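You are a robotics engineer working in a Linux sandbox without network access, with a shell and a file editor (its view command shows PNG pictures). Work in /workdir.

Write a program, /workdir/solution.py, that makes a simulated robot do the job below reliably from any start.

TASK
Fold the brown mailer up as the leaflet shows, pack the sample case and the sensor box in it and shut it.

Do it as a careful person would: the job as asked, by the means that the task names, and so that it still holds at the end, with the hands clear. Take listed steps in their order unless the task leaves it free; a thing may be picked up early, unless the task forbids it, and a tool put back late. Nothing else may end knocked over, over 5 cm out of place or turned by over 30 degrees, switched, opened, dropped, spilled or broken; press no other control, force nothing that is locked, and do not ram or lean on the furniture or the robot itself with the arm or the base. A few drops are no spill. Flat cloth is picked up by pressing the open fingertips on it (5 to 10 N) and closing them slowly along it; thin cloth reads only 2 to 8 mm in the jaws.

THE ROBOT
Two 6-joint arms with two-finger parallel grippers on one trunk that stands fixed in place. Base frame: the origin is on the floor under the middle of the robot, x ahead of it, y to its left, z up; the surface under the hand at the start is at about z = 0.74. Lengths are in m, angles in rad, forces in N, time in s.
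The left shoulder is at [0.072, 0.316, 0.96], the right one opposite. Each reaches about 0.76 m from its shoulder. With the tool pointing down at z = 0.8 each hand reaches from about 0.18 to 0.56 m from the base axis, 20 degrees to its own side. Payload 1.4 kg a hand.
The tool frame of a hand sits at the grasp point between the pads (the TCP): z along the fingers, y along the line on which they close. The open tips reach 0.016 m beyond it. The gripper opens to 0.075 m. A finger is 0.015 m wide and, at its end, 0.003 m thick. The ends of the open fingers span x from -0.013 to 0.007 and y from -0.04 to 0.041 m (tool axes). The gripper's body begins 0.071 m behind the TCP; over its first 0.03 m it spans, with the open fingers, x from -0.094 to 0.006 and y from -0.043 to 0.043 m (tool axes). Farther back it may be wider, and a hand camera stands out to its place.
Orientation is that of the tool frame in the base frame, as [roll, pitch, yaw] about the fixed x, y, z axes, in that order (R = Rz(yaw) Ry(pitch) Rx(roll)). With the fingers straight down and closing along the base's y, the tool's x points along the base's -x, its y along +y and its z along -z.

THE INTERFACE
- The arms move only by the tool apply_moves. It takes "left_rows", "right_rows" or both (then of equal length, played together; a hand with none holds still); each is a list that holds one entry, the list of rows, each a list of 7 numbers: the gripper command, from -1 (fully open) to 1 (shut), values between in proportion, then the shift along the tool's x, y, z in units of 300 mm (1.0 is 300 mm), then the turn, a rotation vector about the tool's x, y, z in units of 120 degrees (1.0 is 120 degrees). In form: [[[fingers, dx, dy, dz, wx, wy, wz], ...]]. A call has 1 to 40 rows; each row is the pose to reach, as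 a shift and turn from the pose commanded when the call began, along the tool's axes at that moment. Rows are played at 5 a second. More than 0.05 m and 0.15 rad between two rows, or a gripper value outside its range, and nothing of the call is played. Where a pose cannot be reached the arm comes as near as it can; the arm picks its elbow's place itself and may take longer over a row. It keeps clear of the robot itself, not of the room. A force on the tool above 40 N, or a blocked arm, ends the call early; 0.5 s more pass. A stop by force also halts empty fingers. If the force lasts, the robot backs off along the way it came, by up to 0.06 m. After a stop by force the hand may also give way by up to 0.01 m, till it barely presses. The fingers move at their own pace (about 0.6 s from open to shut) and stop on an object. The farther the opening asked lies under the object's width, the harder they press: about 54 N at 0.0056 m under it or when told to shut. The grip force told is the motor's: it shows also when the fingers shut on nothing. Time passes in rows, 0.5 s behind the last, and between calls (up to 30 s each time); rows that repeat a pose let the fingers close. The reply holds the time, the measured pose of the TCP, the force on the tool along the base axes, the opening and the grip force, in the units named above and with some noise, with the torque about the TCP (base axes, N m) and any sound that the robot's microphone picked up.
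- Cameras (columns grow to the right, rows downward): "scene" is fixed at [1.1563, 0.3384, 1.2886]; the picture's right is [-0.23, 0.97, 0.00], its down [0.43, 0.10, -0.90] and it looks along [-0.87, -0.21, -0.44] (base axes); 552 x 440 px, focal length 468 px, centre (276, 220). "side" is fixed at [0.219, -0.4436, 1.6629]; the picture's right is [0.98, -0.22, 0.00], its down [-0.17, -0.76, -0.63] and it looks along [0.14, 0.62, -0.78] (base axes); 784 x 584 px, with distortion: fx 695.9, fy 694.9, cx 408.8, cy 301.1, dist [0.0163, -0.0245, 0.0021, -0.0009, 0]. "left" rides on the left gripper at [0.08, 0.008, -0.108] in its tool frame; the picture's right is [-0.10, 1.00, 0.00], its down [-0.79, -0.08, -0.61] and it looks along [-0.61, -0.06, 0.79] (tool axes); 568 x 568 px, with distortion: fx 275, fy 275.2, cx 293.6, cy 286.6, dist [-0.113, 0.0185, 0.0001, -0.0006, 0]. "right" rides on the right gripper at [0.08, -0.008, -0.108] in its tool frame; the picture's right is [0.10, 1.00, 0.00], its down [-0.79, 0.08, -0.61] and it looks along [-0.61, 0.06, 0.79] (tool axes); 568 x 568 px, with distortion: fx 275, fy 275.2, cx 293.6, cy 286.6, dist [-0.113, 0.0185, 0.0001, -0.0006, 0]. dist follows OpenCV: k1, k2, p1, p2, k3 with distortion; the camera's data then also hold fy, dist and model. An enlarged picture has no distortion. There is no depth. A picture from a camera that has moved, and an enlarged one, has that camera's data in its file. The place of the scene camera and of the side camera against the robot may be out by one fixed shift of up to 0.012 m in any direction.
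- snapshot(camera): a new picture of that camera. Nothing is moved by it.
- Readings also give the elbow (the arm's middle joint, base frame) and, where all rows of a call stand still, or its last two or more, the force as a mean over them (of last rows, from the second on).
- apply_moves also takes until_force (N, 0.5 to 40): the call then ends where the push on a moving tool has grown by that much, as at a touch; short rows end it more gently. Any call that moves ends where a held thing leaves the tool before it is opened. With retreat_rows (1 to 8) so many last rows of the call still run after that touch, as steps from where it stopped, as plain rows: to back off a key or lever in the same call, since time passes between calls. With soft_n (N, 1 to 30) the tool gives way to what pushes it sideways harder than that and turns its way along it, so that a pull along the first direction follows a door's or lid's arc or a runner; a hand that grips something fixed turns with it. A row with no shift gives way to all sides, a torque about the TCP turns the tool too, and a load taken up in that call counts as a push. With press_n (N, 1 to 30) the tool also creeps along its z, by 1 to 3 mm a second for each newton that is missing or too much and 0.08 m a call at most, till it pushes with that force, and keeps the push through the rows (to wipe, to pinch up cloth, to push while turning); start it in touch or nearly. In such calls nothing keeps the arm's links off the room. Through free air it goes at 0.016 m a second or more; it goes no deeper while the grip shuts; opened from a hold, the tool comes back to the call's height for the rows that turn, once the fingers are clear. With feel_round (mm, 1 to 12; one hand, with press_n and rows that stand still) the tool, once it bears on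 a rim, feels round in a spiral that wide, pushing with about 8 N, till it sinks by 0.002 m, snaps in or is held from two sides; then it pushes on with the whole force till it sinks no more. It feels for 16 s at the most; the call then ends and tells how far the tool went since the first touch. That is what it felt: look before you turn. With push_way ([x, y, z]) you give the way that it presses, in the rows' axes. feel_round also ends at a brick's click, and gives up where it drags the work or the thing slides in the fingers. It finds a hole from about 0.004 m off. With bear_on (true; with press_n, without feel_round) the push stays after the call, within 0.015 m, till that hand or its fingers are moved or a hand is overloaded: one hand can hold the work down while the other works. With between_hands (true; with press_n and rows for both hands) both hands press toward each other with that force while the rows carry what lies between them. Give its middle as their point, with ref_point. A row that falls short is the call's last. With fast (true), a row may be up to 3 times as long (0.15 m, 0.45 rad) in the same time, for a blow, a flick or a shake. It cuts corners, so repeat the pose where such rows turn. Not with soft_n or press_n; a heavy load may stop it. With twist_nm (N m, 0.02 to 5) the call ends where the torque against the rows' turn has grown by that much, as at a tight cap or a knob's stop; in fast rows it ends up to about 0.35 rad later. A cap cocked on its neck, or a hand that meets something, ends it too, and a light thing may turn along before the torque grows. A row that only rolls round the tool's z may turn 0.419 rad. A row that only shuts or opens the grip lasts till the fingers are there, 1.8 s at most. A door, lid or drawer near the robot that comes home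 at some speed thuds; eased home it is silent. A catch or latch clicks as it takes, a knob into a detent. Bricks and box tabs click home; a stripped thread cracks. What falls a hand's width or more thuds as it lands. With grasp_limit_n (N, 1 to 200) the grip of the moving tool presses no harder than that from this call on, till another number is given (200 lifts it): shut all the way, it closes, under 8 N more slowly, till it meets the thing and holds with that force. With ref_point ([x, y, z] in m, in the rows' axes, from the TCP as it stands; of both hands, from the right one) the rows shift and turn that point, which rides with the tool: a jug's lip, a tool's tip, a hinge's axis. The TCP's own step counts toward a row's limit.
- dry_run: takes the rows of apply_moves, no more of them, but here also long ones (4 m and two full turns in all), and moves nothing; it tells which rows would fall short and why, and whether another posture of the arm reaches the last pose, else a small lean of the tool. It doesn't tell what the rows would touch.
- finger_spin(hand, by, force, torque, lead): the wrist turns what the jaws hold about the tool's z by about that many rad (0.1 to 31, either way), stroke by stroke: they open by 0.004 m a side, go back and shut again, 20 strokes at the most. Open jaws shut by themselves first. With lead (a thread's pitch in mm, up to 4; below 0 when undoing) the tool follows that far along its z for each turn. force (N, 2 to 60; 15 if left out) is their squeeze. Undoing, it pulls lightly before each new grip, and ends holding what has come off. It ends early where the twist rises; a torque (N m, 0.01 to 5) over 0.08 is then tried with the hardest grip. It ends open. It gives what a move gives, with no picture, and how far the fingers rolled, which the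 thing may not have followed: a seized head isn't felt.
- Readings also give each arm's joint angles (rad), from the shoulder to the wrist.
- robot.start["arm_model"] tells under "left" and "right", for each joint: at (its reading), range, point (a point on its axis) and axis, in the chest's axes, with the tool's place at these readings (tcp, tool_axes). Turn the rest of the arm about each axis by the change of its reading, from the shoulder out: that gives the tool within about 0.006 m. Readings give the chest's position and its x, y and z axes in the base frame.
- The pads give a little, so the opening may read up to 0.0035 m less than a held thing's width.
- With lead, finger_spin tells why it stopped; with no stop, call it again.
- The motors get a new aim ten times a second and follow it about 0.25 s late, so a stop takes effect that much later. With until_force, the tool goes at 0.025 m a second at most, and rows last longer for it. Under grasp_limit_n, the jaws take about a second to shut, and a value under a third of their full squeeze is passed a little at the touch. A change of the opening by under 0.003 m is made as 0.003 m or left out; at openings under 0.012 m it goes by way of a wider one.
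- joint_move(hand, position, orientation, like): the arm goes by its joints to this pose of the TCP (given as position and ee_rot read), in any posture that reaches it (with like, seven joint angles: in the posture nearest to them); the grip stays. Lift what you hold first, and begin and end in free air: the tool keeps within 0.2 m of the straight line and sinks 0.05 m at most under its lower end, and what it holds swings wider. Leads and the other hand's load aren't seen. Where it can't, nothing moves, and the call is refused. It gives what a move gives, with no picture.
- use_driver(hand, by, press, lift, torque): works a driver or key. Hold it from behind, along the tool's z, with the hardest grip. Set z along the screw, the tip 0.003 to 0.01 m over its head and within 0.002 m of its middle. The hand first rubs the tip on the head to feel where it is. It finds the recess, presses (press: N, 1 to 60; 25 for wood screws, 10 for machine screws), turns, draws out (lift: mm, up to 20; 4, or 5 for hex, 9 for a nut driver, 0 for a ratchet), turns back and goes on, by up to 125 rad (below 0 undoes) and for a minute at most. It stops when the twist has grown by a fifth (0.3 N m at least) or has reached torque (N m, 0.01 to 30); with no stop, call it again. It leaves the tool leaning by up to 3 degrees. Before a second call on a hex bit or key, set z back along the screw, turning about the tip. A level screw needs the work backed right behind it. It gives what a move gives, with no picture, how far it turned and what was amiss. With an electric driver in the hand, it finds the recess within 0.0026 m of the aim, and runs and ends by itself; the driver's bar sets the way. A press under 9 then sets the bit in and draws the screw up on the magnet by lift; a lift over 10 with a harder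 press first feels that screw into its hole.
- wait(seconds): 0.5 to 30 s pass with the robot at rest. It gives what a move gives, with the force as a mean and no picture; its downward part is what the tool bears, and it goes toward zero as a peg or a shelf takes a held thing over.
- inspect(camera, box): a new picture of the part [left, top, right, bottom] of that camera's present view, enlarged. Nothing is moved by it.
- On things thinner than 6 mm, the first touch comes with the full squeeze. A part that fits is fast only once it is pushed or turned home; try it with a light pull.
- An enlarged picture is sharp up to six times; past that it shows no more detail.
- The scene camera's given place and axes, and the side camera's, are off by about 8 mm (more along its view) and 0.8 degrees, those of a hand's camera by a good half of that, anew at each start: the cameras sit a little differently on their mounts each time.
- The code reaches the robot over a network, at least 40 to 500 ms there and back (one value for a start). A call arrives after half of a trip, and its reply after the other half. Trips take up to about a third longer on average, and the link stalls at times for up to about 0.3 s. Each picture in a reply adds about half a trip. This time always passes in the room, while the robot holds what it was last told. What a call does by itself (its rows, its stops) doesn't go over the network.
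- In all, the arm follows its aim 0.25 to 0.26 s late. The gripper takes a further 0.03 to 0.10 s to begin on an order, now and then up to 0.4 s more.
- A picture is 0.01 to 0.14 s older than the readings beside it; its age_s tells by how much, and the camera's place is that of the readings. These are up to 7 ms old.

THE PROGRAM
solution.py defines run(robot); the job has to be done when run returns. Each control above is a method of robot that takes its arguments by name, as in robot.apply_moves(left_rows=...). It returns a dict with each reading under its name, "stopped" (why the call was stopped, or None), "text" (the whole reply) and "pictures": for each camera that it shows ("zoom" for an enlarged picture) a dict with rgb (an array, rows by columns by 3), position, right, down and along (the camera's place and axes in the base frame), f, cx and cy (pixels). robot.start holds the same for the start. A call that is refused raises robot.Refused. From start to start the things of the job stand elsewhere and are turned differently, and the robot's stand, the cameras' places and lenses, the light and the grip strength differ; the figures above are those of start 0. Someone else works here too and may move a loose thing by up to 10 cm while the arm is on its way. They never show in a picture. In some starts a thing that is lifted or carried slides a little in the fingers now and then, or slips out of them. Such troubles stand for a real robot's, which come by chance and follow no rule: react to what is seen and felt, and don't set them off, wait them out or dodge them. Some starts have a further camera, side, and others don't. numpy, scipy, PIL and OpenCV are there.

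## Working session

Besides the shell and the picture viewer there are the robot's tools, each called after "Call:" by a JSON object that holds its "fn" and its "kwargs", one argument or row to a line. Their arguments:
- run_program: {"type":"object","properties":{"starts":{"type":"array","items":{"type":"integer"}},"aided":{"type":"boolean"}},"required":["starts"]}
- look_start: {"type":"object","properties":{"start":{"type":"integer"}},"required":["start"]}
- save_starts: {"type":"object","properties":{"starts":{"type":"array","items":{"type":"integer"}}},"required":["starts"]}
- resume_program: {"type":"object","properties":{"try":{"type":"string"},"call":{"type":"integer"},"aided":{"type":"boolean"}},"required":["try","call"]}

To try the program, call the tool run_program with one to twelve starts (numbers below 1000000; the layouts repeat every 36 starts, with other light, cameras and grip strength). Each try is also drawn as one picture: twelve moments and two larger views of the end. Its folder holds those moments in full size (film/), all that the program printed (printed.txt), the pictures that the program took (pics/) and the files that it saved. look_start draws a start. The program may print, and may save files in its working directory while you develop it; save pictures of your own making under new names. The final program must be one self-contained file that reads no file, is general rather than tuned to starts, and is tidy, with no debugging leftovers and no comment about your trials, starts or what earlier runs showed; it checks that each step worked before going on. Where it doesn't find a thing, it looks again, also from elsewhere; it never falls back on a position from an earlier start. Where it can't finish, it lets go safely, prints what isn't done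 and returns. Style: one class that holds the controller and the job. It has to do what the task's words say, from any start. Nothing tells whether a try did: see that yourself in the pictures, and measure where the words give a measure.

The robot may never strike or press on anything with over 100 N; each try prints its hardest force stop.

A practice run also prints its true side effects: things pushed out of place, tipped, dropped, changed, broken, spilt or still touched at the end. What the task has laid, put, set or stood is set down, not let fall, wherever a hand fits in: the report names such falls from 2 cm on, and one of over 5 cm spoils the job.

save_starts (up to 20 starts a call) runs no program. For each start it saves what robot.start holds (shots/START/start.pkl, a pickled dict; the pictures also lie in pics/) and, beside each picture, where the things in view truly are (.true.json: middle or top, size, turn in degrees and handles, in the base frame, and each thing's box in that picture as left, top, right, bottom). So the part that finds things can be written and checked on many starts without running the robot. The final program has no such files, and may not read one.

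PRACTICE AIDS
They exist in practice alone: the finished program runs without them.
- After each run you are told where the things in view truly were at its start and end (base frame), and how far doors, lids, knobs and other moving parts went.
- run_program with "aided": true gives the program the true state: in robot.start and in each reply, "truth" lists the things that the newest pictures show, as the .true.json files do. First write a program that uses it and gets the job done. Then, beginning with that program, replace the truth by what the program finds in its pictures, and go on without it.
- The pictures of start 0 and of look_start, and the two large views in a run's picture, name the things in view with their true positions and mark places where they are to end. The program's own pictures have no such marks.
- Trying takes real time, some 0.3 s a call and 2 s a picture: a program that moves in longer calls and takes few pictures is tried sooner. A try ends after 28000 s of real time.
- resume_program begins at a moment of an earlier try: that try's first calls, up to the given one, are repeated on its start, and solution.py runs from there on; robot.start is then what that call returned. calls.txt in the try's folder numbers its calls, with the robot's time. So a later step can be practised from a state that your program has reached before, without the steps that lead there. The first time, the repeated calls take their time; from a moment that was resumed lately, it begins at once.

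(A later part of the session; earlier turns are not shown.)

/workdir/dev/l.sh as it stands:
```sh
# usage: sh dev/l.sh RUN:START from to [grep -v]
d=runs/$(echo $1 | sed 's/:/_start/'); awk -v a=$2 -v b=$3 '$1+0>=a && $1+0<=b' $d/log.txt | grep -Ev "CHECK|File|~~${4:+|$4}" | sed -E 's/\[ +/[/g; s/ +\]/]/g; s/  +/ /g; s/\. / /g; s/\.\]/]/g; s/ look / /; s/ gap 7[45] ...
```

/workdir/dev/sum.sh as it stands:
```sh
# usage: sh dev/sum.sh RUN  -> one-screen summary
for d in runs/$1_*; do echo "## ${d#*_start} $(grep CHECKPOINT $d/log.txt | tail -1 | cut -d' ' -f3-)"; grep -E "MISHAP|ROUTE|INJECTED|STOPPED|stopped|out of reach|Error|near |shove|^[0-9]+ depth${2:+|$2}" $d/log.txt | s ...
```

Call:
{"fn": "run_program", "kwargs": {
  "starts": [254,125,157,184,1068,204,240,218],
  "aided": true
}}

```text
start 254: the program ran to its end; ended at 915 s after 404 calls; force stops 0; side effects: none; picture: runs/160_start254/film.png
truly, at the start (base frame, m): brown mailer middle [0.328, 0.041, 0.741], turned -80.0 degrees; sample case middle [0.575, 0.309, 0.749], turned 44.0 degrees; brown mailer inside top [0.332, 0.042, 0.743], turned -80.0 degrees; sensor box middle [0.513, -0.152, 0.75], turned -106.0 degrees; brown mailer left inner wall middle [0.29, 0.25, 0.741], turned to 0.0 degrees (shut 90.0, open 0.0); brown mailer right inner wall middle [0.366, -0.167, 0.741], turned to 0.0 degrees (shut 90.0, open 0.0); brown mailer left wall top middle [0.296, 0.215, 0.741], turned to 0.0 degrees (shut 90.0, open 0.0); brown mailer right wall top middle [0.36, -0.133, 0.741], turned to 0.0 degrees (shut 90.0, open 0.0); brown mailer left outer wall middle [0.302, 0.18, 0.741], turned to 0.0 degrees (shut 90.0, open 0.0); brown mailer right front ear middle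 [0.256, -0.109, 0.741], turned to -0.0 degrees (shut 90.0, open 0.0); brown mailer left front ear middle [0.207, 0.156, 0.741], turned to -0.0 degrees (shut 90.0, open 0.0); brown mailer right outer wall middle [0.353, -0.097, 0.741], turned to 0.0 degrees (shut 90.0, open 0.0); brown mailer left back ear middle [0.4, 0.192, 0.741], turned to 0.0 degrees (shut 90.0, open 0.0)
truly, at the end (base frame, m): brown mailer middle [0.405, -0.009, 0.741], turned -87.0 degrees; sample case middle [0.388, -0.01, 0.752], turned -83.0 degrees; brown mailer inside top [0.409, -0.009, 0.743], turned -87.0 degrees; sensor box middle [0.442, -0.008, 0.753], turned -85.0 degrees; brown mailer right wall top middle [0.41, -0.114, 0.806], turned to 93.1 degrees (shut 90.0, open 0.0); brown mailer left wall top middle [0.4, 0.096, 0.806], turned to 92.9 degrees (shut 90.0, open 0.0); brown mailer right outer wall middle [0.41, -0.118, 0.774], turned to 89.6 degrees (shut 90.0, open 0.0); brown mailer right lid wing middle [0.409, -0.107, 0.78], turned to 89.1 degrees (shut 90.0, open 0.0); brown mailer right inner wall middle [0.409, -0.111, 0.774], turned to 86.3 degrees (shut 90.0, open 0.0); brown mailer right back ear middle [0.445, -0.113, 0.772], turned to 89.6 degrees (shut 90.0, open 0.0); brown mailer left outer wall middle [0.4, 0.099, 0.774], turned to 89.6 degrees (shut 90.0, open 0.0); brown mailer left front ear middle [0.363, 0.094, 0.773], turned to 89.6 degrees (shut 90.0, open 0.0); brown mailer left lid wing middle [0.4, 0.088, 0.78], turned to 89.1 degrees (shut 90.0, open 0.0); brown mailer left inner wall middle [0.4, 0.092, 0.774], turned to 86.4 degrees (shut 90.0, open 0.0); brown mailer left back ear middle [0.436, 0.097, 0.772], turned to 89.6 degrees (shut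 90.0, open 0.0); brown mailer lid middle [0.405, -0.009, 0.804], turned to 90.9 degrees (shut 90.0, open 0.0)
truly, parts that move: brown mailer left inner wall turns from 90 (shut) to 0 (open) degrees: 0 at the start, 0 to 111 on the way, 86.4 at the end; brown mailer right inner wall turns from 90 (shut) to 0 (open) degrees: 0 at the start, 0 to 104.9 on the way, 86.3 at the end; brown mailer left wall top turns from 90 (shut) to 0 (open) degrees: 0 at the start, 0 to 99.2 on the way, 92.9 at the end; brown mailer right wall top turns from 90 (shut) to 0 (open) degrees: 0 at the start, 0 to 99.3 on the way, 93.1 at the end; brown mailer left outer wall turns from 90 (shut) to 0 (open) degrees: 0 at the start, 0 to 109.1 on the way, 89.6 at the end; brown mailer right front ear turns from 90 (shut) to 0 (open) degrees: -0 at the start, -0 to 131.1 on the way, 89.6 at the end; brown mailer left front ear turns from 90 (shut) to 0 (open) degrees: -0 at the start, -0 to 132 on the way, 89.6 at the end; brown mailer right outer wall turns from 90 (shut) to 0 (open) degrees: 0 at the start, 0 to 109.9 on the way, 89.6 at the end
The mailer is folded, packed and shut.

start 125: the program ran to its end; ended at 909 s after 433 calls; force stops 0; side effects: none; picture: runs/160_start125/film.png
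truly, at the start (base frame, m): brown mailer middle [0.388, 0.045, 0.741], turned -79.0 degrees; sample case middle [0.531, 0.441, 0.749], turned 135.0 degrees; brown mailer inside top [0.392, 0.046, 0.743], turned -79.0 degrees; sensor box middle [0.612, -0.17, 0.75], turned -129.0 degrees; brown mailer left wall top middle [0.355, 0.219, 0.741], turned to 0.0 degrees (shut 90.0, open 0.0); brown mailer left inner wall middle [0.348, 0.253, 0.741], turned to 0.0 degrees (shut 90.0, open 0.0); brown mailer left outer wall middle [0.362, 0.183, 0.741], turned to 0.0 degrees (shut 90.0, open 0.0); brown mailer left front ear middle [0.267, 0.159, 0.741], turned to -0.0 degrees (shut 90.0, open 0.0); brown mailer left back ear middle [0.459, 0.196, 0.741], turned to 0.0 degrees (shut 90.0, open 0.0); brown mailer front wall middle [0.292, 0.026, 0.741], turned to 0.0 degrees (shut 90.0, open 0.0); brown mailer back wall middle [0.486, 0.064, 0.741], turned to -0.0 degrees (shut 90.0, open 0.0); brown mailer left lid wing middle [0.559, 0.202, 0.741], turned to 0.0 degrees (shut 90.0, open 0.0); brown mailer lid middle [0.581, 0.082, 0.741], turned to -0.0 degrees (shut 90.0, open 0.0); brown mailer right inner wall middle [0.429, -0.163, 0.741], turned to 0.0 degrees (shut 90.0, open 0.0); brown mailer right outer wall middle [0.415, -0.093, 0.741], turned to 0.0 degrees (shut 90.0, open 0.0); brown mailer right front ear middle [0.318, -0.106, 0.741], turned to -0.0 degrees (shut 90.0, open 0.0)
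truly, at the end (base frame, m): brown mailer middle [0.404, -0.031, 0.741], turned -92.0 degrees; sample case middle [0.531, 0.441, 0.749], turned 135.0 degrees; brown mailer inside top [0.408, -0.031, 0.743], turned -92.0 degrees; sensor box middle [0.455, -0.385, 0.75], turned -121.0 degrees; brown mailer right lid wing middle [0.473, -0.155, 0.873], turned to -0.1 degrees (shut 90.0, open 0.0); brown mailer right wall top middle [0.401, -0.136, 0.806], turned to 94.6 degrees (shut 90.0, open 0.0); brown mailer left inner wall middle [0.412, 0.167, 0.78], turned to 40.1 degrees (shut 90.0, open 0.0); brown mailer left lid wing middle [0.482, 0.088, 0.873], turned to 0.0 degrees (shut 90.0, open 0.0); brown mailer right outer wall middle [0.4, -0.139, 0.774], turned to 89.6 degrees (shut 90.0, open 0.0); brown mailer right front ear middle [0.362, -0.134, 0.775], turned to 89.6 degrees (shut 90.0, open 0.0); brown mailer right inner wall middle [0.401, -0.132, 0.774], turned to 84.8 degrees (shut 90.0, open 0.0); brown mailer right back ear middle [0.439, -0.137, 0.774], turned to 89.6 degrees (shut 90.0, open 0.0); brown mailer left wall top middle [0.411, 0.145, 0.753], turned to 3.9 degrees (shut 90.0, open 0.0); brown mailer tuck flap middle [0.481, -0.033, 0.965], turned to -0.0 degrees (shut 90.0, open 0.0); brown mailer left front ear middle [0.367, 0.089, 0.774], turned to 64.6 degrees (shut 90.0, open 0.0); brown mailer left outer wall middle [0.41, 0.11, 0.747], turned to 9.9 degrees (shut 90.0, open 0.0)
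truly, parts that move: brown mailer left wall top turns from 90 (shut) to 0 (open) degrees: 0 at the start, -14.9 to 18.1 on the way, 3.9 at the end; brown mailer left inner wall turns from 90 (shut) to 0 (open) degrees: 0 at the start, -50.5 to 78.1 on the way, 40.1 at the end; brown mailer left outer wall turns from 90 (shut) to 0 (open) degrees: 0 at the start, 0 to 110.6 on the way, 9.9 at the end; brown mailer left front ear turns from 90 (shut) to 0 (open) degrees: -0 at the start, -0 to 130.7 on the way, 64.6 at the end; brown mailer left back ear turns from 90 (shut) to 0 (open) degrees: 0 at the start, 0 to 122.6 on the way, 62.1 at the end; brown mailer front wall turns from 90 (shut) to 0 (open) degrees: 0 at the start, -0.1 to 92 on the way, 86.5 at the end; brown mailer back wall turns from 90 (shut) to 0 (open) degrees: -0 at the start, -0.1 to 92 on the way, 87.3 at the end; brown mailer left lid wing turns from 90 (shut) to 0 (open) degrees: 0 at the start, 0 to 0 on the way, 0 at the end
Trying again to fold the mailer up: the mailer is not where it was.
Trying again to fold the mailer up: the left side wall has been pressed flat.
Trying again to fold the mailer up: the left side wall has been pressed flat.
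Trying again to fold the mailer up: the left side wall has been pressed flat.
Trying again to fold the mailer up: the left side wall has been pressed flat.
Stopped: the left side wall has been pressed flat. Still to do: fold the mailer up, pack the things, shut the lid.

start 157: the program ran to its end; ended at 1536 s after 729 calls; force stops 1, the hardest at 40 N; side effects: none; picture: runs/160_start157/film.png
truly, at the start (base frame, m): brown mailer middle [0.413, 0.074, 0.741], turned -113.0 degrees; sample case middle [0.65, 0.413, 0.749], turned -91.0 degrees; brown mailer inside top [0.417, 0.073, 0.743], turned -113.0 degrees; sensor box middle [0.486, -0.326, 0.75], turned 124.0 degrees; brown mailer right inner wall middle [0.33, -0.121, 0.741], turned to 0.0 degrees (shut 90.0, open 0.0); brown mailer right wall top middle [0.344, -0.089, 0.741], turned to 0.0 degrees (shut 90.0, open 0.0); brown mailer right outer wall middle [0.358, -0.056, 0.741], turned to 0.0 degrees (shut 90.0, open 0.0); brown mailer right front ear middle [0.27, -0.012, 0.741], turned to -0.0 degrees (shut 90.0, open 0.0); brown mailer right back ear middle [0.45, -0.088, 0.741], turned to 0.0 degrees (shut 90.0, open 0.0); brown mailer right lid wing middle [0.548, -0.115, 0.741], turned to 0.0 degrees (shut 90.0, open 0.0); brown mailer front wall middle [0.322, 0.113, 0.741], turned to 0.0 degrees (shut 90.0, open 0.0); brown mailer back wall middle [0.504, 0.036, 0.741], turned to -0.0 degrees (shut 90.0, open 0.0); brown mailer lid middle [0.594, -0.002, 0.741], turned to -0.0 degrees (shut 90.0, open 0.0); brown mailer left front ear middle [0.376, 0.237, 0.741], turned to -0.0 degrees (shut 90.0, open 0.0); brown mailer left inner wall middle [0.496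, 0.27, 0.741], turned to 0.0 degrees (shut 90.0, open 0.0); brown mailer left wall top middle [0.482, 0.237, 0.741], turned to 0.0 degrees (shut 90.0, open 0.0)
truly, at the end (base frame, m): brown mailer middle [0.399, -0.001, 0.741], turned -81.0 degrees; sample case middle [0.392, -0.037, 0.752], turned 103.0 degrees; brown mailer inside top [0.403, 0.0, 0.743], turned -81.0 degrees; sensor box middle [0.439, -0.005, 0.753], turned -78.0 degrees; brown mailer left wall top middle [0.382, 0.103, 0.806], turned to 93.0 degrees (shut 90.0, open 0.0); brown mailer right wall top middle [0.416, -0.105, 0.807], turned to 89.1 degrees (shut 90.0, open 0.0); brown mailer right front ear middle [0.38, -0.111, 0.773], turned to 89.6 degrees (shut 90.0, open 0.0); brown mailer left outer wall middle [0.381, 0.106, 0.774], turned to 89.6 degrees (shut 90.0, open 0.0); brown mailer right outer wall middle [0.417, -0.108, 0.774], turned to 89.6 degrees (shut 90.0, open 0.0); brown mailer left back ear middle [0.417, 0.109, 0.772], turned to 89.6 degrees (shut 90.0, open 0.0); brown mailer left lid wing middle [0.383, 0.095, 0.78], turned to 89.1 degrees (shut 90.0, open 0.0); brown mailer right lid wing middle [0.415, -0.097, 0.78], turned to 88.5 degrees (shut 90.0, open 0.0); brown mailer right inner wall middle [0.416, -0.101, 0.775], turned to 90.9 degrees (shut 90.0, open 0.0); brown mailer left inner wall middle [0.382, 0.099, 0.774], turned to 86.4 degrees (shut 90.0, open 0.0); brown mailer left front ear middle [0.345, 0.097, 0.773], turned to 89.6 degrees (shut 90.0, open 0.0); brown mailer right back ear middle [0.452, -0.099, 0.772], turned to 89.6 degrees (shut 90.0, open 0.0)
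truly, parts that move: brown mailer right inner wall turns from 90 (shut) to 0 (open) degrees: 0 at the start, 0 to 108.7 on the way, 90.9 at the end; brown mailer right wall top turns from 90 (shut) to 0 (open) degrees: 0 at the start, 0 to 98.1 on the way, 89.1 at the end; brown mailer right outer wall turns from 90 (shut) to 0 (open) degrees: 0 at the start, 0 to 110.6 on the way, 89.6 at the end; brown mailer right front ear turns from 90 (shut) to 0 (open) degrees: -0 at the start, -0 to 132.3 on the way, 89.6 at the end; brown mailer right back ear turns from 90 (shut) to 0 (open) degrees: 0 at the start, 0 to 132.1 on the way, 89.6 at the end; brown mailer right lid wing turns from 90 (shut) to 0 (open) degrees: 0 at the start, -2.4 to 97.1 on the way, 88.5 at the end; brown mailer front wall turns from 90 (shut) to 0 (open) degrees: 0 at the start, -0.1 to 92 on the way, 89.2 at the end; brown mailer back wall turns from 90 (shut) to 0 (open) degrees: -0 at the start, -0 to 92 on the way, 90.9 at the end
Trying again to pack the things: the sample case does not come to lie in its place.
Trying again to shut the lid: the lid is not shut.
Trying again to shut the lid: the lid is not shut.
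Trying again to shut the lid: a hand met something: stopped in row 14 (right hand): the force on the tool passed its limit at 40 N (the readings are from after the stop); the commanded pose is now the measured one.
The mailer is folded, packed and shut.

start 184: the program ran to its end; ended at 870 s after 381 calls; force stops 0; side effects: none; picture: runs/160_start184/film.png
truly, at the start (base frame, m): brown mailer middle [0.467, 0.093, 0.741], turned -165.0 degrees; sample case middle [0.374, 0.407, 0.749], turned -57.0 degrees; brown mailer inside top [0.468, 0.09, 0.743], turned -165.0 degrees; sensor box middle [0.461, -0.361, 0.75], turned 82.0 degrees; brown mailer right front ear middle [0.311, 0.153, 0.741], turned to -0.0 degrees (shut 90.0, open 0.0); brown mailer front wall middle [0.441, 0.189, 0.741], turned to 0.0 degrees (shut 90.0, open 0.0); brown mailer right outer wall middle [0.331, 0.057, 0.741], turned to -0.0 degrees (shut 90.0, open 0.0); brown mailer right wall top middle [0.296, 0.048, 0.741], turned to -0.0 degrees (shut 90.0, open 0.0); brown mailer right inner wall middle [0.262, 0.038, 0.741], turned to -0.0 degrees (shut 90.0, open 0.0); brown mailer left front ear middle [0.572, 0.223, 0.741], turned to -0.0 degrees (shut 90.0, open 0.0); brown mailer right back ear middle [0.362, -0.036, 0.741], turned to 0.0 degrees (shut 90.0, open 0.0); brown mailer back wall middle [0.492, -0.002, 0.741], turned to -0.0 degrees (shut 90.0, open 0.0); brown mailer left outer wall middle [0.603, 0.13, 0.741], turned to 0.0 degrees (shut 90.0, open 0.0); brown mailer right lid wing middle [0.401, -0.129, 0.741], turned to 0.0 degrees (shut 90.0, open 0.0); brown mailer left wall top middle [0.638, 0.139, 0.741], turned to 0.0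 degrees (shut 90.0, open 0.0); brown mailer tuck flap middle [0.542, -0.187, 0.741], turned to -0.0 degrees (shut 90.0, open 0.0)
truly, at the end (base frame, m): brown mailer middle [0.399, -0.006, 0.741], turned -88.0 degrees; sample case middle [0.382, -0.008, 0.752], turned 93.0 degrees; brown mailer inside top [0.403, -0.006, 0.743], turned -88.0 degrees; sensor box middle [0.436, -0.01, 0.753], turned -88.0 degrees; brown mailer right wall top middle [0.403, -0.111, 0.806], turned to 93.0 degrees (shut 90.0, open 0.0); brown mailer left wall top middle [0.396, 0.099, 0.806], turned to 93.2 degrees (shut 90.0, open 0.0); brown mailer right outer wall middle [0.403, -0.115, 0.774], turned to 89.6 degrees (shut 90.0, open 0.0); brown mailer right front ear middle [0.366, -0.113, 0.773], turned to 89.6 degrees (shut 90.0, open 0.0); brown mailer right lid wing middle [0.403, -0.104, 0.78], turned to 89.1 degrees (shut 90.0, open 0.0); brown mailer right inner wall middle [0.403, -0.108, 0.774], turned to 86.3 degrees (shut 90.0, open 0.0); brown mailer left outer wall middle [0.395, 0.102, 0.774], turned to 89.6 degrees (shut 90.0, open 0.0); brown mailer right back ear middle [0.439, -0.11, 0.772], turned to 89.6 degrees (shut 90.0, open 0.0); brown mailer left front ear middle [0.359, 0.097, 0.773], turned to 89.6 degrees (shut 90.0, open 0.0); brown mailer left lid wing middle [0.396, 0.091, 0.78], turned to 89.1 degrees (shut 90.0, open 0.0); brown mailer left inner wall middle [0.396, 0.095, 0.774], turned to 86.2 degrees (shut 90.0, open 0.0); brown mailer left back ear middle [0.431, 0.1, 0.772], turned to 89.6 degrees (shut 90.0, open 0.0)
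truly, parts that move: brown mailer right front ear turns from 90 (shut) to 0 (open) degrees: -0 at the start, -0 to 132 on the way, 89.6 at the end; brown mailer front wall turns from 90 (shut) to 0 (open) degrees: 0 at the start, -0.1 to 92 on the way, 89.2 at the end; brown mailer right outer wall turns from 90 (shut) to 0 (open) degrees: -0 at the start, -0 to 110.2 on the way, 89.6 at the end; brown mailer right wall top turns from 90 (shut) to 0 (open) degrees: -0 at the start, -0 to 99.6 on the way, 93 at the end; brown mailer right inner wall turns from 90 (shut) to 0 (open) degrees: -0 at the start, -0 to 106.9 on the way, 86.3 at the end; brown mailer left front ear turns from 90 (shut) to 0 (open) degrees: -0 at the start, -0 to 131.1 on the way, 89.6 at the end; brown mailer right back ear turns from 90 (shut) to 0 (open) degrees: 0 at the start, 0 to 131.1 on the way, 89.6 at the end; brown mailer back wall turns from 90 (shut) to 0 (open) degrees: -0 at the start, -0.1 to 92 on the way, 91.2 at the end
The mailer is folded, packed and shut.

start 1068: the program ran to its end; ended at 982 s after 415 calls; force stops 0; side effects: none; picture: runs/160_start1068/film.png
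truly, at the start (base frame, m): brown mailer middle [0.375, -0.133, 0.741], turned 33.0 degrees; sample case middle [0.352, 0.318, 0.749], turned -15.0 degrees; brown mailer inside top [0.373, -0.129, 0.743], turned 33.0 degrees; sensor box middle [0.329, -0.409, 0.75], turned 6.0 degrees; brown mailer lid middle [0.268, 0.032, 0.741], turned to 0.0 degrees (shut 90.0, open 0.0); brown mailer tuck flap middle [0.217, 0.111, 0.741], turned to -0.0 degrees (shut 90.0, open 0.0); brown mailer right lid wing middle [0.369, 0.099, 0.741], turned to 0.0 degrees (shut 90.0, open 0.0); brown mailer back wall middle [0.321, -0.049, 0.741], turned to -0.0 degrees (shut 90.0, open 0.0); brown mailer left lid wing middle [0.165, -0.033, 0.741], turned to 0.0 degrees (shut 90.0, open 0.0); brown mailer left outer wall middle [0.256, -0.209, 0.741], turned to 0.0 degrees (shut 90.0, open 0.0); brown mailer right back ear middle [0.435, 0.023, 0.741], turned to 0.0 degrees (shut 90.0, open 0.0); brown mailer left wall top middle [0.226, -0.229, 0.741], turned to 0.0 degrees (shut 90.0, open 0.0); brown mailer left back ear middle [0.208, -0.124, 0.741], turned to 0.0 degrees (shut 90.0, open 0.0); brown mailer left inner wall middle [0.197, -0.248, 0.741], turned to 0.0 degrees (shut 90.0, open 0.0); brown mailer left front ear middle [0.315, -0.288, 0.741], turned to -0.0 degrees (shut 90.0, open 0.0); brown mailer front wall middle [0.429, -0.216, 0.741], turned to 0.0 degrees (shut 90.0, open 0.0)
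truly, at the end (base frame, m): brown mailer middle [0.399, -0.006, 0.741], turned -87.0 degrees; sample case middle [0.382, -0.012, 0.752], turned -84.0 degrees; brown mailer inside top [0.403, -0.005, 0.743], turned -87.0 degrees; sensor box middle [0.436, -0.009, 0.753], turned 94.0 degrees; brown mailer right wall top middle [0.404, -0.111, 0.806], turned to 93.4 degrees (shut 90.0, open 0.0); brown mailer left wall top middle [0.393, 0.1, 0.806], turned to 93.0 degrees (shut 90.0, open 0.0); brown mailer right outer wall middle [0.404, -0.114, 0.774], turned to 89.6 degrees (shut 90.0, open 0.0); brown mailer right front ear middle [0.367, -0.112, 0.773], turned to 89.6 degrees (shut 90.0, open 0.0); brown mailer right lid wing middle [0.403, -0.103, 0.78], turned to 89.1 degrees (shut 90.0, open 0.0); brown mailer right inner wall middle [0.404, -0.107, 0.774], turned to 85.9 degrees (shut 90.0, open 0.0); brown mailer left outer wall middle [0.393, 0.103, 0.774], turned to 89.6 degrees (shut 90.0, open 0.0); brown mailer left lid wing middle [0.393, 0.092, 0.78], turned to 89.1 degrees (shut 90.0, open 0.0); brown mailer right back ear middle [0.44, -0.109, 0.772], turned to 89.6 degrees (shut 90.0, open 0.0); brown mailer left front ear middle [0.356, 0.098, 0.773], turned to 89.6 degrees (shut 90.0, open 0.0); brown mailer left inner wall middle [0.393, 0.096, 0.774], turned to 86.4 degrees (shut 90.0, open 0.0); brown mailer left back ear middle [0.429, 0.101, 0.772], turned to 89.6 degrees (shut 90.0, open 0.0)
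truly, parts that move: brown mailer lid turns from 90 (shut) to 0 (open) degrees: 0 at the start, -0.9 to 90.9 on the way, 90.9 at the end; brown mailer tuck flap turns from 90 (shut) to 0 (open) degrees: -0 at the start, -0 to 127.6 on the way, 88.7 at the end; brown mailer right lid wing turns from 90 (shut) to 0 (open) degrees: 0 at the start, 0 to 93.3 on the way, 89.1 at the end; brown mailer back wall turns from 90 (shut) to 0 (open) degrees: -0 at the start, -0.4 to 91.2 on the way, 91.2 at the end; brown mailer left lid wing turns from 90 (shut) to 0 (open) degrees: 0 at the start, -0.1 to 93.5 on the way, 89.1 at the end; brown mailer left outer wall turns from 90 (shut) to 0 (open) degrees: 0 at the start, -0.1 to 111 on the way, 89.6 at the end; brown mailer right back ear turns from 90 (shut) to 0 (open) degrees: 0 at the start, 0 to 133 on the way, 89.6 at the end; brown mailer left wall top turns from 90 (shut) to 0 (open) degrees: 0 at the start, 0 to 99.1 on the way, 93 at the end
The mailer is folded, packed and shut.

start 204: the program ran to its end; ended at 870 s after 400 calls; force stops 0; side effects: none; picture: runs/160_start204/film.png
truly, at the start (base frame, m): brown mailer middle [0.375, -0.133, 0.741], turned 33.0 degrees; sample case middle [0.352, 0.318, 0.749], turned -15.0 degrees; brown mailer inside top [0.373, -0.129, 0.743], turned 33.0 degrees; sensor box middle [0.329, -0.409, 0.75], turned 6.0 degrees; brown mailer left front ear middle [0.315, -0.288, 0.741], turned to -0.0 degrees (shut 90.0, open 0.0); brown mailer lid middle [0.268, 0.032, 0.741], turned to 0.0 degrees (shut 90.0, open 0.0); brown mailer tuck flap middle [0.217, 0.111, 0.741], turned to -0.0 degrees (shut 90.0, open 0.0); brown mailer right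 lid wing middle [0.369, 0.099, 0.741], turned to 0.0 degrees (shut 90.0, open 0.0); brown mailer left outer wall middle [0.256, -0.209, 0.741], turned to 0.0 degrees (shut 90.0, open 0.0); brown mailer left wall top middle [0.226, -0.229, 0.741], turned to 0.0 degrees (shut 90.0, open 0.0); brown mailer back wall middle [0.321, -0.049, 0.741], turned to -0.0 degrees (shut 90.0, open 0.0); brown mailer front wall middle [0.429, -0.216, 0.741], turned to 0.0 degrees (shut 90.0, open 0.0); brown mailer left inner wall middle [0.197, -0.248, 0.741], turned to 0.0 degrees (shut 90.0, open 0.0); brown mailer left lid wing middle [0.165, -0.033, 0.741], turned to 0.0 degrees (shut 90.0, open 0.0); brown mailer right back ear middle [0.435, 0.023, 0.741], turned to 0.0 degrees (shut 90.0, open 0.0); brown mailer left back ear middle [0.208, -0.124, 0.741], turned to 0.0 degrees (shut 90.0, open 0.0)
truly, at the end (base frame, m): brown mailer middle [0.398, -0.008, 0.741], turned -87.0 degrees; sample case middle [0.38, -0.015, 0.752], turned -85.0 degrees; sensor box middle [0.435, -0.016, 0.753], turned 94.0 degrees; brown mailer right wall top middle [0.404, -0.113, 0.806], turned to 93.2 degrees (shut 90.0, open 0.0); brown mailer left wall top middle [0.392, 0.097, 0.806], turned to 92.9 degrees (shut 90.0, open 0.0); brown mailer right outer wall middle [0.405, -0.116, 0.774], turned to 89.6 degrees (shut 90.0, open 0.0); brown mailer right front ear middle [0.368, -0.115, 0.773], turned to 89.6 degrees (shut 90.0, open 0.0); brown mailer right lid wing middle [0.404, -0.105, 0.78], turned to 89.1 degrees (shut 90.0, open 0.0); brown mailer right inner wall middle [0.404, -0.109, 0.774], turned to 86.2 degrees (shut 90.0, open 0.0); brown mailer left outer wall middle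 [0.392, 0.101, 0.774], turned to 89.6 degrees (shut 90.0, open 0.0); brown mailer left lid wing middle [0.392, 0.09, 0.78], turned to 89.1 degrees (shut 90.0, open 0.0); brown mailer left front ear middle [0.355, 0.095, 0.773], turned to 89.6 degrees (shut 90.0, open 0.0); brown mailer left inner wall middle [0.392, 0.094, 0.774], turned to 86.5 degrees (shut 90.0, open 0.0); brown mailer right back ear middle [0.44, -0.11, 0.772], turned to 89.6 degrees (shut 90.0, open 0.0); brown mailer left back ear middle [0.428, 0.099, 0.772], turned to 89.6 degrees (shut 90.0, open 0.0); brown mailer lid middle [0.398, -0.008, 0.804], turned to 90.9 degrees (shut 90.0, open 0.0)
truly, parts that move: brown mailer left front ear turns from 90 (shut) to 0 (open) degrees: -0 at the start, -0 to 132 on the way, 89.6 at the end; brown mailer lid turns from 90 (shut) to 0 (open) degrees: 0 at the start, -1.2 to 90.9 on the way, 90.9 at the end; brown mailer tuck flap turns from 90 (shut) to 0 (open) degrees: -0 at the start, -0.3 to 126 on the way, 88.7 at the end; brown mailer right lid wing turns from 90 (shut) to 0 (open) degrees: 0 at the start, 0 to 94.5 on the way, 89.1 at the end; brown mailer left outer wall turns from 90 (shut) to 0 (open) degrees: 0 at the start, 0 to 106.2 on the way, 89.6 at the end; brown mailer left wall top turns from 90 (shut) to 0 (open) degrees: 0 at the start, 0 to 98.6 on the way, 92.9 at the end; brown mailer back wall turns from 90 (shut) to 0 (open) degrees: -0 at the start, -0.3 to 91.9 on the way, 91.2 at the end; brown mailer front wall turns from 90 (shut) to 0 (open) degrees: 0 at the start, 0 to 92 on the way, 89.2 at the end
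The mailer is folded, packed and shut.

start 240: the program ran to its end; ended at 1030 s after 404 calls; force stops 0; side effects: none; picture: runs/160_start240/film.png
truly, at the start (base frame, m): brown mailer middle [0.375, -0.133, 0.741], turned 33.0 degrees; sample case middle [0.352, 0.318, 0.749], turned -15.0 degrees; brown mailer inside top [0.373, -0.129, 0.743], turned 33.0 degrees; sensor box middle [0.329, -0.409, 0.75], turned 6.0 degrees; brown mailer lid middle [0.268, 0.032, 0.741], turned to 0.0 degrees (shut 90.0, open 0.0); brown mailer tuck flap middle [0.217, 0.111, 0.741], turned to -0.0 degrees (shut 90.0, open 0.0); brown mailer right lid wing middle [0.369, 0.099, 0.741], turned to 0.0 degrees (shut 90.0, open 0.0); brown mailer back wall middle [0.321, -0.049, 0.741], turned to -0.0 degrees (shut 90.0, open 0.0); brown mailer left lid wing middle [0.165, -0.033, 0.741], turned to 0.0 degrees (shut 90.0, open 0.0); brown mailer right back ear middle [0.435, 0.023, 0.741], turned to 0.0 degrees (shut 90.0, open 0.0); brown mailer left front ear middle [0.315, -0.288, 0.741], turned to -0.0 degrees (shut 90.0, open 0.0); brown mailer left outer wall middle [0.256, -0.209, 0.741], turned to 0.0 degrees (shut 90.0, open 0.0); brown mailer left wall top middle [0.226, -0.229, 0.741], turned to 0.0 degrees (shut 90.0, open 0.0); brown mailer left back ear middle [0.208, -0.124, 0.741], turned to 0.0 degrees (shut 90.0, open 0.0); brown mailer front wall middle [0.429, -0.216, 0.741], turned to 0.0 degrees (shut 90.0, open 0.0); brown mailer left inner wall middle [0.197, -0.248, 0.741], turned to 0.0 degrees (shut 90.0, open 0.0)
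truly, at the end (base frame, m): brown mailer middle [0.397, -0.003, 0.741], turned -87.0 degrees; sample case middle [0.378, -0.015, 0.752], turned -85.0 degrees; brown mailer inside top [0.401, -0.003, 0.743], turned -87.0 degrees; sensor box middle [0.434, -0.011, 0.753], turned 93.0 degrees; brown mailer right wall top middle [0.402, -0.108, 0.806], turned to 93.4 degrees (shut 90.0, open 0.0); brown mailer left wall top middle [0.392, 0.102, 0.806], turned to 93.5 degrees (shut 90.0, open 0.0); brown mailer right outer wall middle [0.402, -0.111, 0.774], turned to 89.6 degrees (shut 90.0, open 0.0); brown mailer right front ear middle [0.365, -0.11, 0.773], turned to 89.6 degrees (shut 90.0, open 0.0); brown mailer left outer wall middle [0.391, 0.105, 0.774], turned to 89.6 degrees (shut 90.0, open 0.0); brown mailer right lid wing middle [0.402, -0.1, 0.78], turned to 89.1 degrees (shut 90.0, open 0.0); brown mailer right inner wall middle [0.402, -0.104, 0.774], turned to 85.9 degrees (shut 90.0, open 0.0); brown mailer left lid wing middle [0.392, 0.094, 0.78], turned to 89.1 degrees (shut 90.0, open 0.0); brown mailer left front ear middle [0.355, 0.1, 0.773], turned to 89.6 degrees (shut 90.0, open 0.0); brown mailer left inner wall middle [0.392, 0.098, 0.774], turned to 85.8 degrees (shut 90.0, open 0.0); brown mailer left back ear middle [0.427, 0.104, 0.772], turned to 89.6 degrees (shut 90.0, open 0.0); brown mailer right back ear middle [0.438, -0.106, 0.772], turned to 89.6 degrees (shut 90.0, open 0.0)
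truly, parts that move: brown mailer lid turns from 90 (shut) to 0 (open) degrees: 0 at the start, -0.9 to 90.9 on the way, 90.9 at the end; brown mailer tuck flap turns from 90 (shut) to 0 (open) degrees: -0 at the start, -0 to 132.3 on the way, 88.8 at the end; brown mailer right lid wing turns from 90 (shut) to 0 (open) degrees: 0 at the start, 0 to 92.9 on the way, 89.1 at the end; brown mailer back wall turns from 90 (shut) to 0 (open) degrees: -0 at the start, -0.3 to 91.2 on the way, 91.2 at the end; brown mailer left lid wing turns from 90 (shut) to 0 (open) degrees: 0 at the start, -1 to 94.7 on the way, 89.1 at the end; brown mailer right back ear turns from 90 (shut) to 0 (open) degrees: 0 at the start, 0 to 135.2 on the way, 89.6 at the end; brown mailer left front ear turns from 90 (shut) to 0 (open) degrees: -0 at the start, -0 to 132.8 on the way, 89.6 at the end; brown mailer left outer wall turns from 90 (shut) to 0 (open) degrees: 0 at the start, -0.1 to 107.2 on the way, 89.6 at the end
The mailer is folded, packed and shut.

start 218: the program ran to its end; ended at 1064 s after 444 calls; force stops 2, the hardest at 46 N; side effects: none; picture: runs/160_start218/film.png
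truly, at the start (base frame, m): brown mailer middle [0.328, 0.041, 0.741], turned -80.0 degrees; sample case middle [0.575, 0.309, 0.749], turned 44.0 degrees; brown mailer inside top [0.332, 0.042, 0.743], turned -80.0 degrees; sensor box middle [0.513, -0.152, 0.75], turned -106.0 degrees; brown mailer right inner wall middle [0.366, -0.167, 0.741], turned to 0.0 degrees (shut 90.0, open 0.0); brown mailer left inner wall middle [0.29, 0.25, 0.741], turned to 0.0 degrees (shut 90.0, open 0.0); brown mailer right wall top middle [0.36, -0.133, 0.741], turned to 0.0 degrees (shut 90.0, open 0.0); brown mailer left wall top middle [0.296, 0.215, 0.741], turned to 0.0 degrees (shut 90.0, open 0.0); brown mailer right front ear middle [0.256, -0.109, 0.741], turned to -0.0 degrees (shut 90.0, open 0.0); brown mailer right outer wall middle [0.353, -0.097, 0.741], turned to 0.0 degrees (shut 90.0, open 0.0); brown mailer left outer wall middle [0.302, 0.18, 0.741], turned to 0.0 degrees (shut 90.0, open 0.0); brown mailer left front ear middle [0.207, 0.156, 0.741], turned to -0.0 degrees (shut 90.0, open 0.0); brown mailer left back ear middle [0.4, 0.192, 0.741], turned to 0.0 degrees (shut 90.0, open 0.0); brown mailer right back ear middle [0.448, -0.074, 0.741], turned to 0.0 degrees (shut 90.0, open 0.0)
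truly, at the end (base frame, m): brown mailer middle [0.406, -0.006, 0.741], turned -88.0 degrees; sample case middle [0.383, -0.001, 0.752], turned -88.0 degrees; sensor box middle [0.446, -0.008, 0.753], turned -87.0 degrees; brown mailer right wall top middle [0.411, -0.111, 0.806], turned to 94.0 degrees (shut 90.0, open 0.0); brown mailer left wall top middle [0.402, 0.099, 0.806], turned to 93.2 degrees (shut 90.0, open 0.0); brown mailer right front ear middle [0.374, -0.113, 0.773], turned to 89.6 degrees (shut 90.0, open 0.0); brown mailer right outer wall middle [0.411, -0.115, 0.774], turned to 89.6 degrees (shut 90.0, open 0.0); brown mailer right lid wing middle [0.41, -0.104, 0.78], turned to 89.1 degrees (shut 90.0, open 0.0); brown mailer right inner wall middle [0.41, -0.108, 0.774], turned to 85.3 degrees (shut 90.0, open 0.0); brown mailer left outer wall middle [0.401, 0.102, 0.774], turned to 89.6 degrees (shut 90.0, open 0.0); brown mailer right back ear middle [0.446, -0.11, 0.772], turned to 89.6 degrees (shut 90.0, open 0.0); brown mailer left front ear middle [0.365, 0.097, 0.773], turned to 89.6 degrees (shut 90.0, open 0.0); brown mailer left lid wing middle [0.402, 0.091, 0.78], turned to 89.1 degrees (shut 90.0, open 0.0); brown mailer left inner wall middle [0.402, 0.095, 0.774], turned to 86.2 degrees (shut 90.0, open 0.0); brown mailer left back ear middle [0.437, 0.1, 0.772], turned to 89.6 degrees (shut 90.0, open 0.0); brown mailer lid middle [0.406, -0.006, 0.804], turned to 90.9 degrees (shut 90.0, open 0.0)
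truly, parts that move: brown mailer right inner wall turns from 90 (shut) to 0 (open) degrees: 0 at the start, 0 to 111.1 on the way, 85.3 at the end; brown mailer left inner wall turns from 90 (shut) to 0 (open) degrees: 0 at the start, 0 to 108.2 on the way, 86.2 at the end; brown mailer right wall top turns from 90 (shut) to 0 (open) degrees: 0 at the start, 0 to 99.3 on the way, 94 at the end; brown mailer left wall top turns from 90 (shut) to 0 (open) degrees: 0 at the start, 0 to 100.1 on the way, 93.2 at the end; brown mailer right front ear turns from 90 (shut) to 0 (open) degrees: -0 at the start, -0 to 132.6 on the way, 89.6 at the end; brown mailer right outer wall turns from 90 (shut) to 0 (open) degrees: 0 at the start, 0 to 109.5 on the way, 89.6 at the end; brown mailer left outer wall turns from 90 (shut) to 0 (open) degrees: 0 at the start, 0 to 110.3 on the way, 89.6 at the end; brown mailer left front ear turns from 90 (shut) to 0 (open) degrees: -0 at the start, -0 to 132 on the way, 89.6 at the end
Trying again to fold the mailer up: a hand met something: stopped in row 4 (left hand): the force on the tool passed its limit at 46 N (the readings are from after the stop); the commanded pose is now the measured one.
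The mailer is folded, packed and shut.
```

```bash
cd /workdir && sh dev/sum.sh 160 "WALLS"
```

```text
## 1068 work t 980.4 real 1114 cpu 64
35 depth 648.0
255 WALLS 87.2 89.44 0
## 125 work t 909.1 real 963 cpu 84
34 depth 752.0
207 > left hand out of reach, approached as far as the arm can: row 3 (row 3: the arm would meet the other arm; short by 0.019 m and 0.052 r
225 WALLS 80.69 90.39 0
227 WALLS 83.71 89.29 2.43
289 MISHAP the mailer is not where it was [fold_tray, f, latch, sight]
317 MISHAP the left side wall has been pressed flat [fold_tray, f, latch, roll_side, check_raised]
345 MISHAP the left side wall has been pressed flat [fold_tray, f, latch, roll_side, check_raised]
373 MISHAP the left side wall has been pressed flat [fold_tray, f, latch, roll_side, check_raised]
## 157 work t 1535.4 real 1543 cpu 80
34 depth 808.0
246 WALLS 85.13 90.08 0
254 > right hand out of reach, approached as far as the arm can: row 3 (row 3: the arm would meet the robots body; short by 0.017 m and 0.07
282 WALLS 83.44 90.84 0
284 WALLS 86.44 90.82 1.85
291 > right hand out of reach, approached as far as the arm can: row 1 (row 1: the arm would meet the robots body; short by 0.01 m and 0.035
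292 > stopped in row 4 (right hand): the held thing left the tool; the commanded pose is now the measured one
480 MISHAP the sample case does not come to lie in its place [pack, stow]
## 184 work t 868.9 real 986 cpu 37
34 depth 808.0
215 WALLS 88.62 89.23 0
## 204 work t 869.3 real 1015 cpu 54
35 depth 648.0
235 WALLS 84.95 89.3 0
237 WALLS 86.67 90.93 1.09
## 218 work t 1062.5 real 1178 cpu 67
34 depth 680.0
236 WALLS 88.41 89.22 0
250 > stopped in row 1 (left hand): the force on the tool passed its limit at 40 N (the readings are from after the stop); the commanded pos
281 > stopped in row 4 (left hand): the force on the tool passed its limit at 46 N (the readings are from after the stop); the commanded pos
281 STOPPED True False [6.5 4. 4.6] [10.4 -2.1 43.6]
281 MISHAP a hand met something: stopped in row 4 (left hand): the force on the tool passed its limit at 46 N (the readings are from after t
317 > stopped in row 5 (left hand): the held thing left the tool; the commanded pose is now the measured one
## 240 work t 1027.6 real 1173 cpu 55
35 depth 648.0
236 WALLS 87.06 88.61 0
## 254 work t 913.7 real 1044 cpu 57
35 depth 680.0
237 WALLS 86.16 89.92 0
```

```bash
cd /workdir && W=150 sh dev/l.sh 160:125 200 320
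```

```text
202 hauled r err [-1.3 14.9 5.4] gap 2.4 box[400 -7 -89] front:92 rfe:88 ro:46 lfe:88 lo:46 lr:5
204 hauled r err [0.3 -3.1 3.8] gap 2.5 box[383 -10 -89] front:92 rfe:88 ro:46 lfe:88 lo:46 lr:5
206 l 0.87 d[-9.9 0.5 -0.2] box[385.1 -9.8 -89.1] e[2.1 0.2 -0.1] front=92(0.9) rfe=84!88(-) ro=53!46(-) lfe=87(-) lo=47(0.9)
206 TIGHT ['left'] {'arms': -7, 'limit': 9}
207 > left hand out of reach, approached as far as the arm can: row 3 (row 3: the arm would meet the other arm; short by 0.019 m and 0.052 rad)
207 TIGHT ['left'] {'arms': -7, 'limit': 9}
208 over l err [-19.6 -5.6 3.7] gap 67.8 rfe:88 ro:46 lo:34 lr:4
208 TIGHT ['left'] {'arms': 6, 'limit': 9}
209 TIGHT ['left'] {'arms': 6, 'limit': 9}
210 TIGHT ['left'] {'arms': 7, 'limit': 9}
211 TIGHT ['left'] {'arms': 7, 'limit': 9}
212 TIGHT ['left'] {'limit': 9}
213 press l err [-10.9 -1 4] gap 67.2 rfe:88 ro:46 lo:34 lr:4
215 choose 6.82
217 r 0.88 d[0.7 -1.7 -0] box[387.4 -8.5 -89.5] e[4.4 2.5 0.5] rfe=90(0.8) ro=47(0.7) lo=47!34(0.9)
219 pinch r err [0.6 -1.7 -0.1] gap 2.1 rbe:75 lo:34 lr:4
220 top r err [-0.4 -4.5 -2.5] gap 2.1 rbe:90 lbe:88 lo:34 lr:4
221 both l err [-12.6 -6.3 1.8] gap 67.5 rfe:82 rbe:90 lfe:80 lbe:94 lo:35 lr:4
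225 r 0.82 d[-3.6 3.2 0.4] box[385.3 -12 -89.9] e[3.3 -1 0.1] front=81(0.9) back=90(1.0) rfe=76(0.8) rbe=89(0.5) ro=39(0.9) lfe=79(-) lbe=92(0.7) lo=4
225 WALLS 80.69 90.39 0
227 r 0.82 d[0.9 -4.7 0.2] box[387.4 -10.8 -88.7] e[3.4 -0.8 0.3] front=84(1.0) rfe=78(0.8) lbe=92!85(0.3) lo=47!33(-)
227 WALLS 83.71 89.29 2.43
227 == latch 1
229 r 0.82 d[1.8 -1 -0.4] box[386.6 -8.8 -88.3] e[2.6 1.2 0.7] rw=-3(0.8) lfe=76(-) lbe=92!85(0.3) lo=47!34(-)
232 upright r err [8.8 -2.2 -4.8] gap 50.8 rfe:90 ro:90 rr:16 ri:18 lbe:85 lo:34 lr:4
233 level r err [0.6 -5.9 -2.3] gap 51.2 rfe:90 ro:90 rr:68 ri:20 lbe:85 lo:34 lr:4
235 ridge r err [-2.7 -10.6 -4.7] gap 51.9 rfe:90 ro:90 rr:91 ri:29 lbe:85 lo:30 lr:4
236 past r err [-11.8 -6.7 -1.9] gap 36.3 rfe:90 ro:90 rr:94 ri:36 lbe:85 lo:29 lr:4
237 deep r err [-4.2 -7.7 -4.2] gap 39.4 rfe:90 ro:90 rr:94 ri:62 lbe:85 lo:28 lr:4
239 grip 9.0 17.8
240 > heard: click, click
240 24 r err [-2.9 -12.5 -9.4] gap 9.2 box[385 -10 -88] rfe:90 ro:90 rr:81 ri:99 lbe:85 lo:29 lr:4
240 [-4.2, 4.9, 21.7] 18.2 15.73
246 seat r err [-5.4 -9.7 -1.9] gap 64.1 rfe:90 ro:90 rr:93 ri:87 lbe:84 lo:28 lr:4
246 [6.6, 3.2, 24.6]
249 r 0.71 d[-0.4 -0.3 0] box[386.8 -9.1 -88.3] e[1.8 0.9 -0.3] rfe=90(-) ro=90(-) rr=90(0.4) ri=90(-) lbe=92!84(0.5) lo=47!28(0.8)
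252 seat r err [-3.8 -9.2 -3.5] gap 64.0 rr:94 ri:86 lbe:84 lo:26 lr:4
252 [3.7, 1.4, 28.4]
254 TIGHT ['left'] {'limit': 9}
255 == latch -1
256 ANEW left [-19.3 -8.5 7]
258 l 0.74 d[-0.8 3.2 0.3] box[385.5 -9.9 -87.9] e[0.5 0.1 0.1] front=88(0.8) rr=94(0.6) ri=86(0.8) rw=0(0.6) lfe=80(0.7) lo=26(0.7)
261 upright l err [-3.4 -4.1 -2.6] gap 51.0 lfe:86 lbe:87 lo:65
262 level l err [2.2 -5.9 3.4] gap 51.0 lfe:90 lo:90 lr:-15 li:-24
264 ridge l err [-4.5 -6.6 4.4] gap 51.8 lfe:90 lo:90 lr:-8 li:-50
265 past l err [14.8 -3.1 2.9] gap 37.0 box[385 -15 -88] lfe:90 lo:90 lr:8 li:14
266 deep l err [-19.1 -4.8 4.3] gap 40.0 lfe:85 lbe:86 lo:59 lr:14 li:61
268 grip 38.4 16.4
271 grip 37.8 16.2
274 grip 37.3 16.4
277 grip 37.2 15.7
280 24 l err [-19.6 2.6 -3.5] gap 41.8 box[387 -17 -87] lfe:85 lbe:86 lo:55 lr:15 li:65
280 [-5.6, -1.8, 26.0] 18.0 22.4
283 TIGHT ['left'] {'limit': 9}
284 TIGHT ['left'] {'limit': 9}
285 TIGHT ['left'] {'limit': 9}
286 seat l err [-4 -3.4 -8.6] gap 63.4 box[397 -24 -93] back:87 lfe:64 lbe:62 lo:6 lr:10 li:72
286 [4.8, -0.2, 27.7]
286 TIGHT ['left'] {'limit': 9}
287 TIGHT ['left'] {'limit': 9}
289 l 0.45 d[-4.6 -21.6 -0.4] box[396.4 -17.2 -92.8] e[-0.6 6.8 1.2] lid=-4!-0(-) lfe=90!65(-) lo=91(0.2) lr=90(0.5) li=90!40(-)
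289 MISHAP the mailer is not where it was ['f', 'fold_tray', 'f', 'latch', 'sight']
311 r 0.85 d[-0.8 1 -0.2] box[391.9 -24.8 -93.5] e[-0.1 0.2 0.5] lid=-3!-0(-) rw=-3!-0(0.9) lfe=64(-) lbe=57(-) lo=17(0.6) lr=4(-) li=4!40(0.8)
311 l 0.70 d[0.6 0.3 0] box[391.8 -24.4 -93.5] e[-0.2 0.6 0.5] lid=-3!-0(-) lfe=68!65(0.9) lbe=58!62(0.7) li=4!40(0.2)
311 l 0.85 d[0.7 0.8 0.1] box[391.5 -24.2 -93.5] e[-0.5 0.8 0.5] lid=-3!-0(-) lfe=76!65(-) lbe=58!62(1.0) li=4!40(-)
311 == fold_tray
314 seat r err [-4.5 -9.1 -2.6] gap 63.5 box[393 -24 -93] back:87 lid:-0 rw:-0 lfe:65 lbe:62
314 [5.3, 2.0, 26.0]
315 == latch -1
317 l 0.56 d[-1.9 -0.3 -0.2] box[393.5 -26.1 -93.1] e[0.5 -2.1 -0.1] lid=-3!-0(-) lfe=72(0.6) lbe=64(0.9) li=4!40(0.1)
317 MISHAP the left side wall has been pressed flat ['f', 'fold_tray', 'f', 'latch', 'roll_side', 'check_raised']
```

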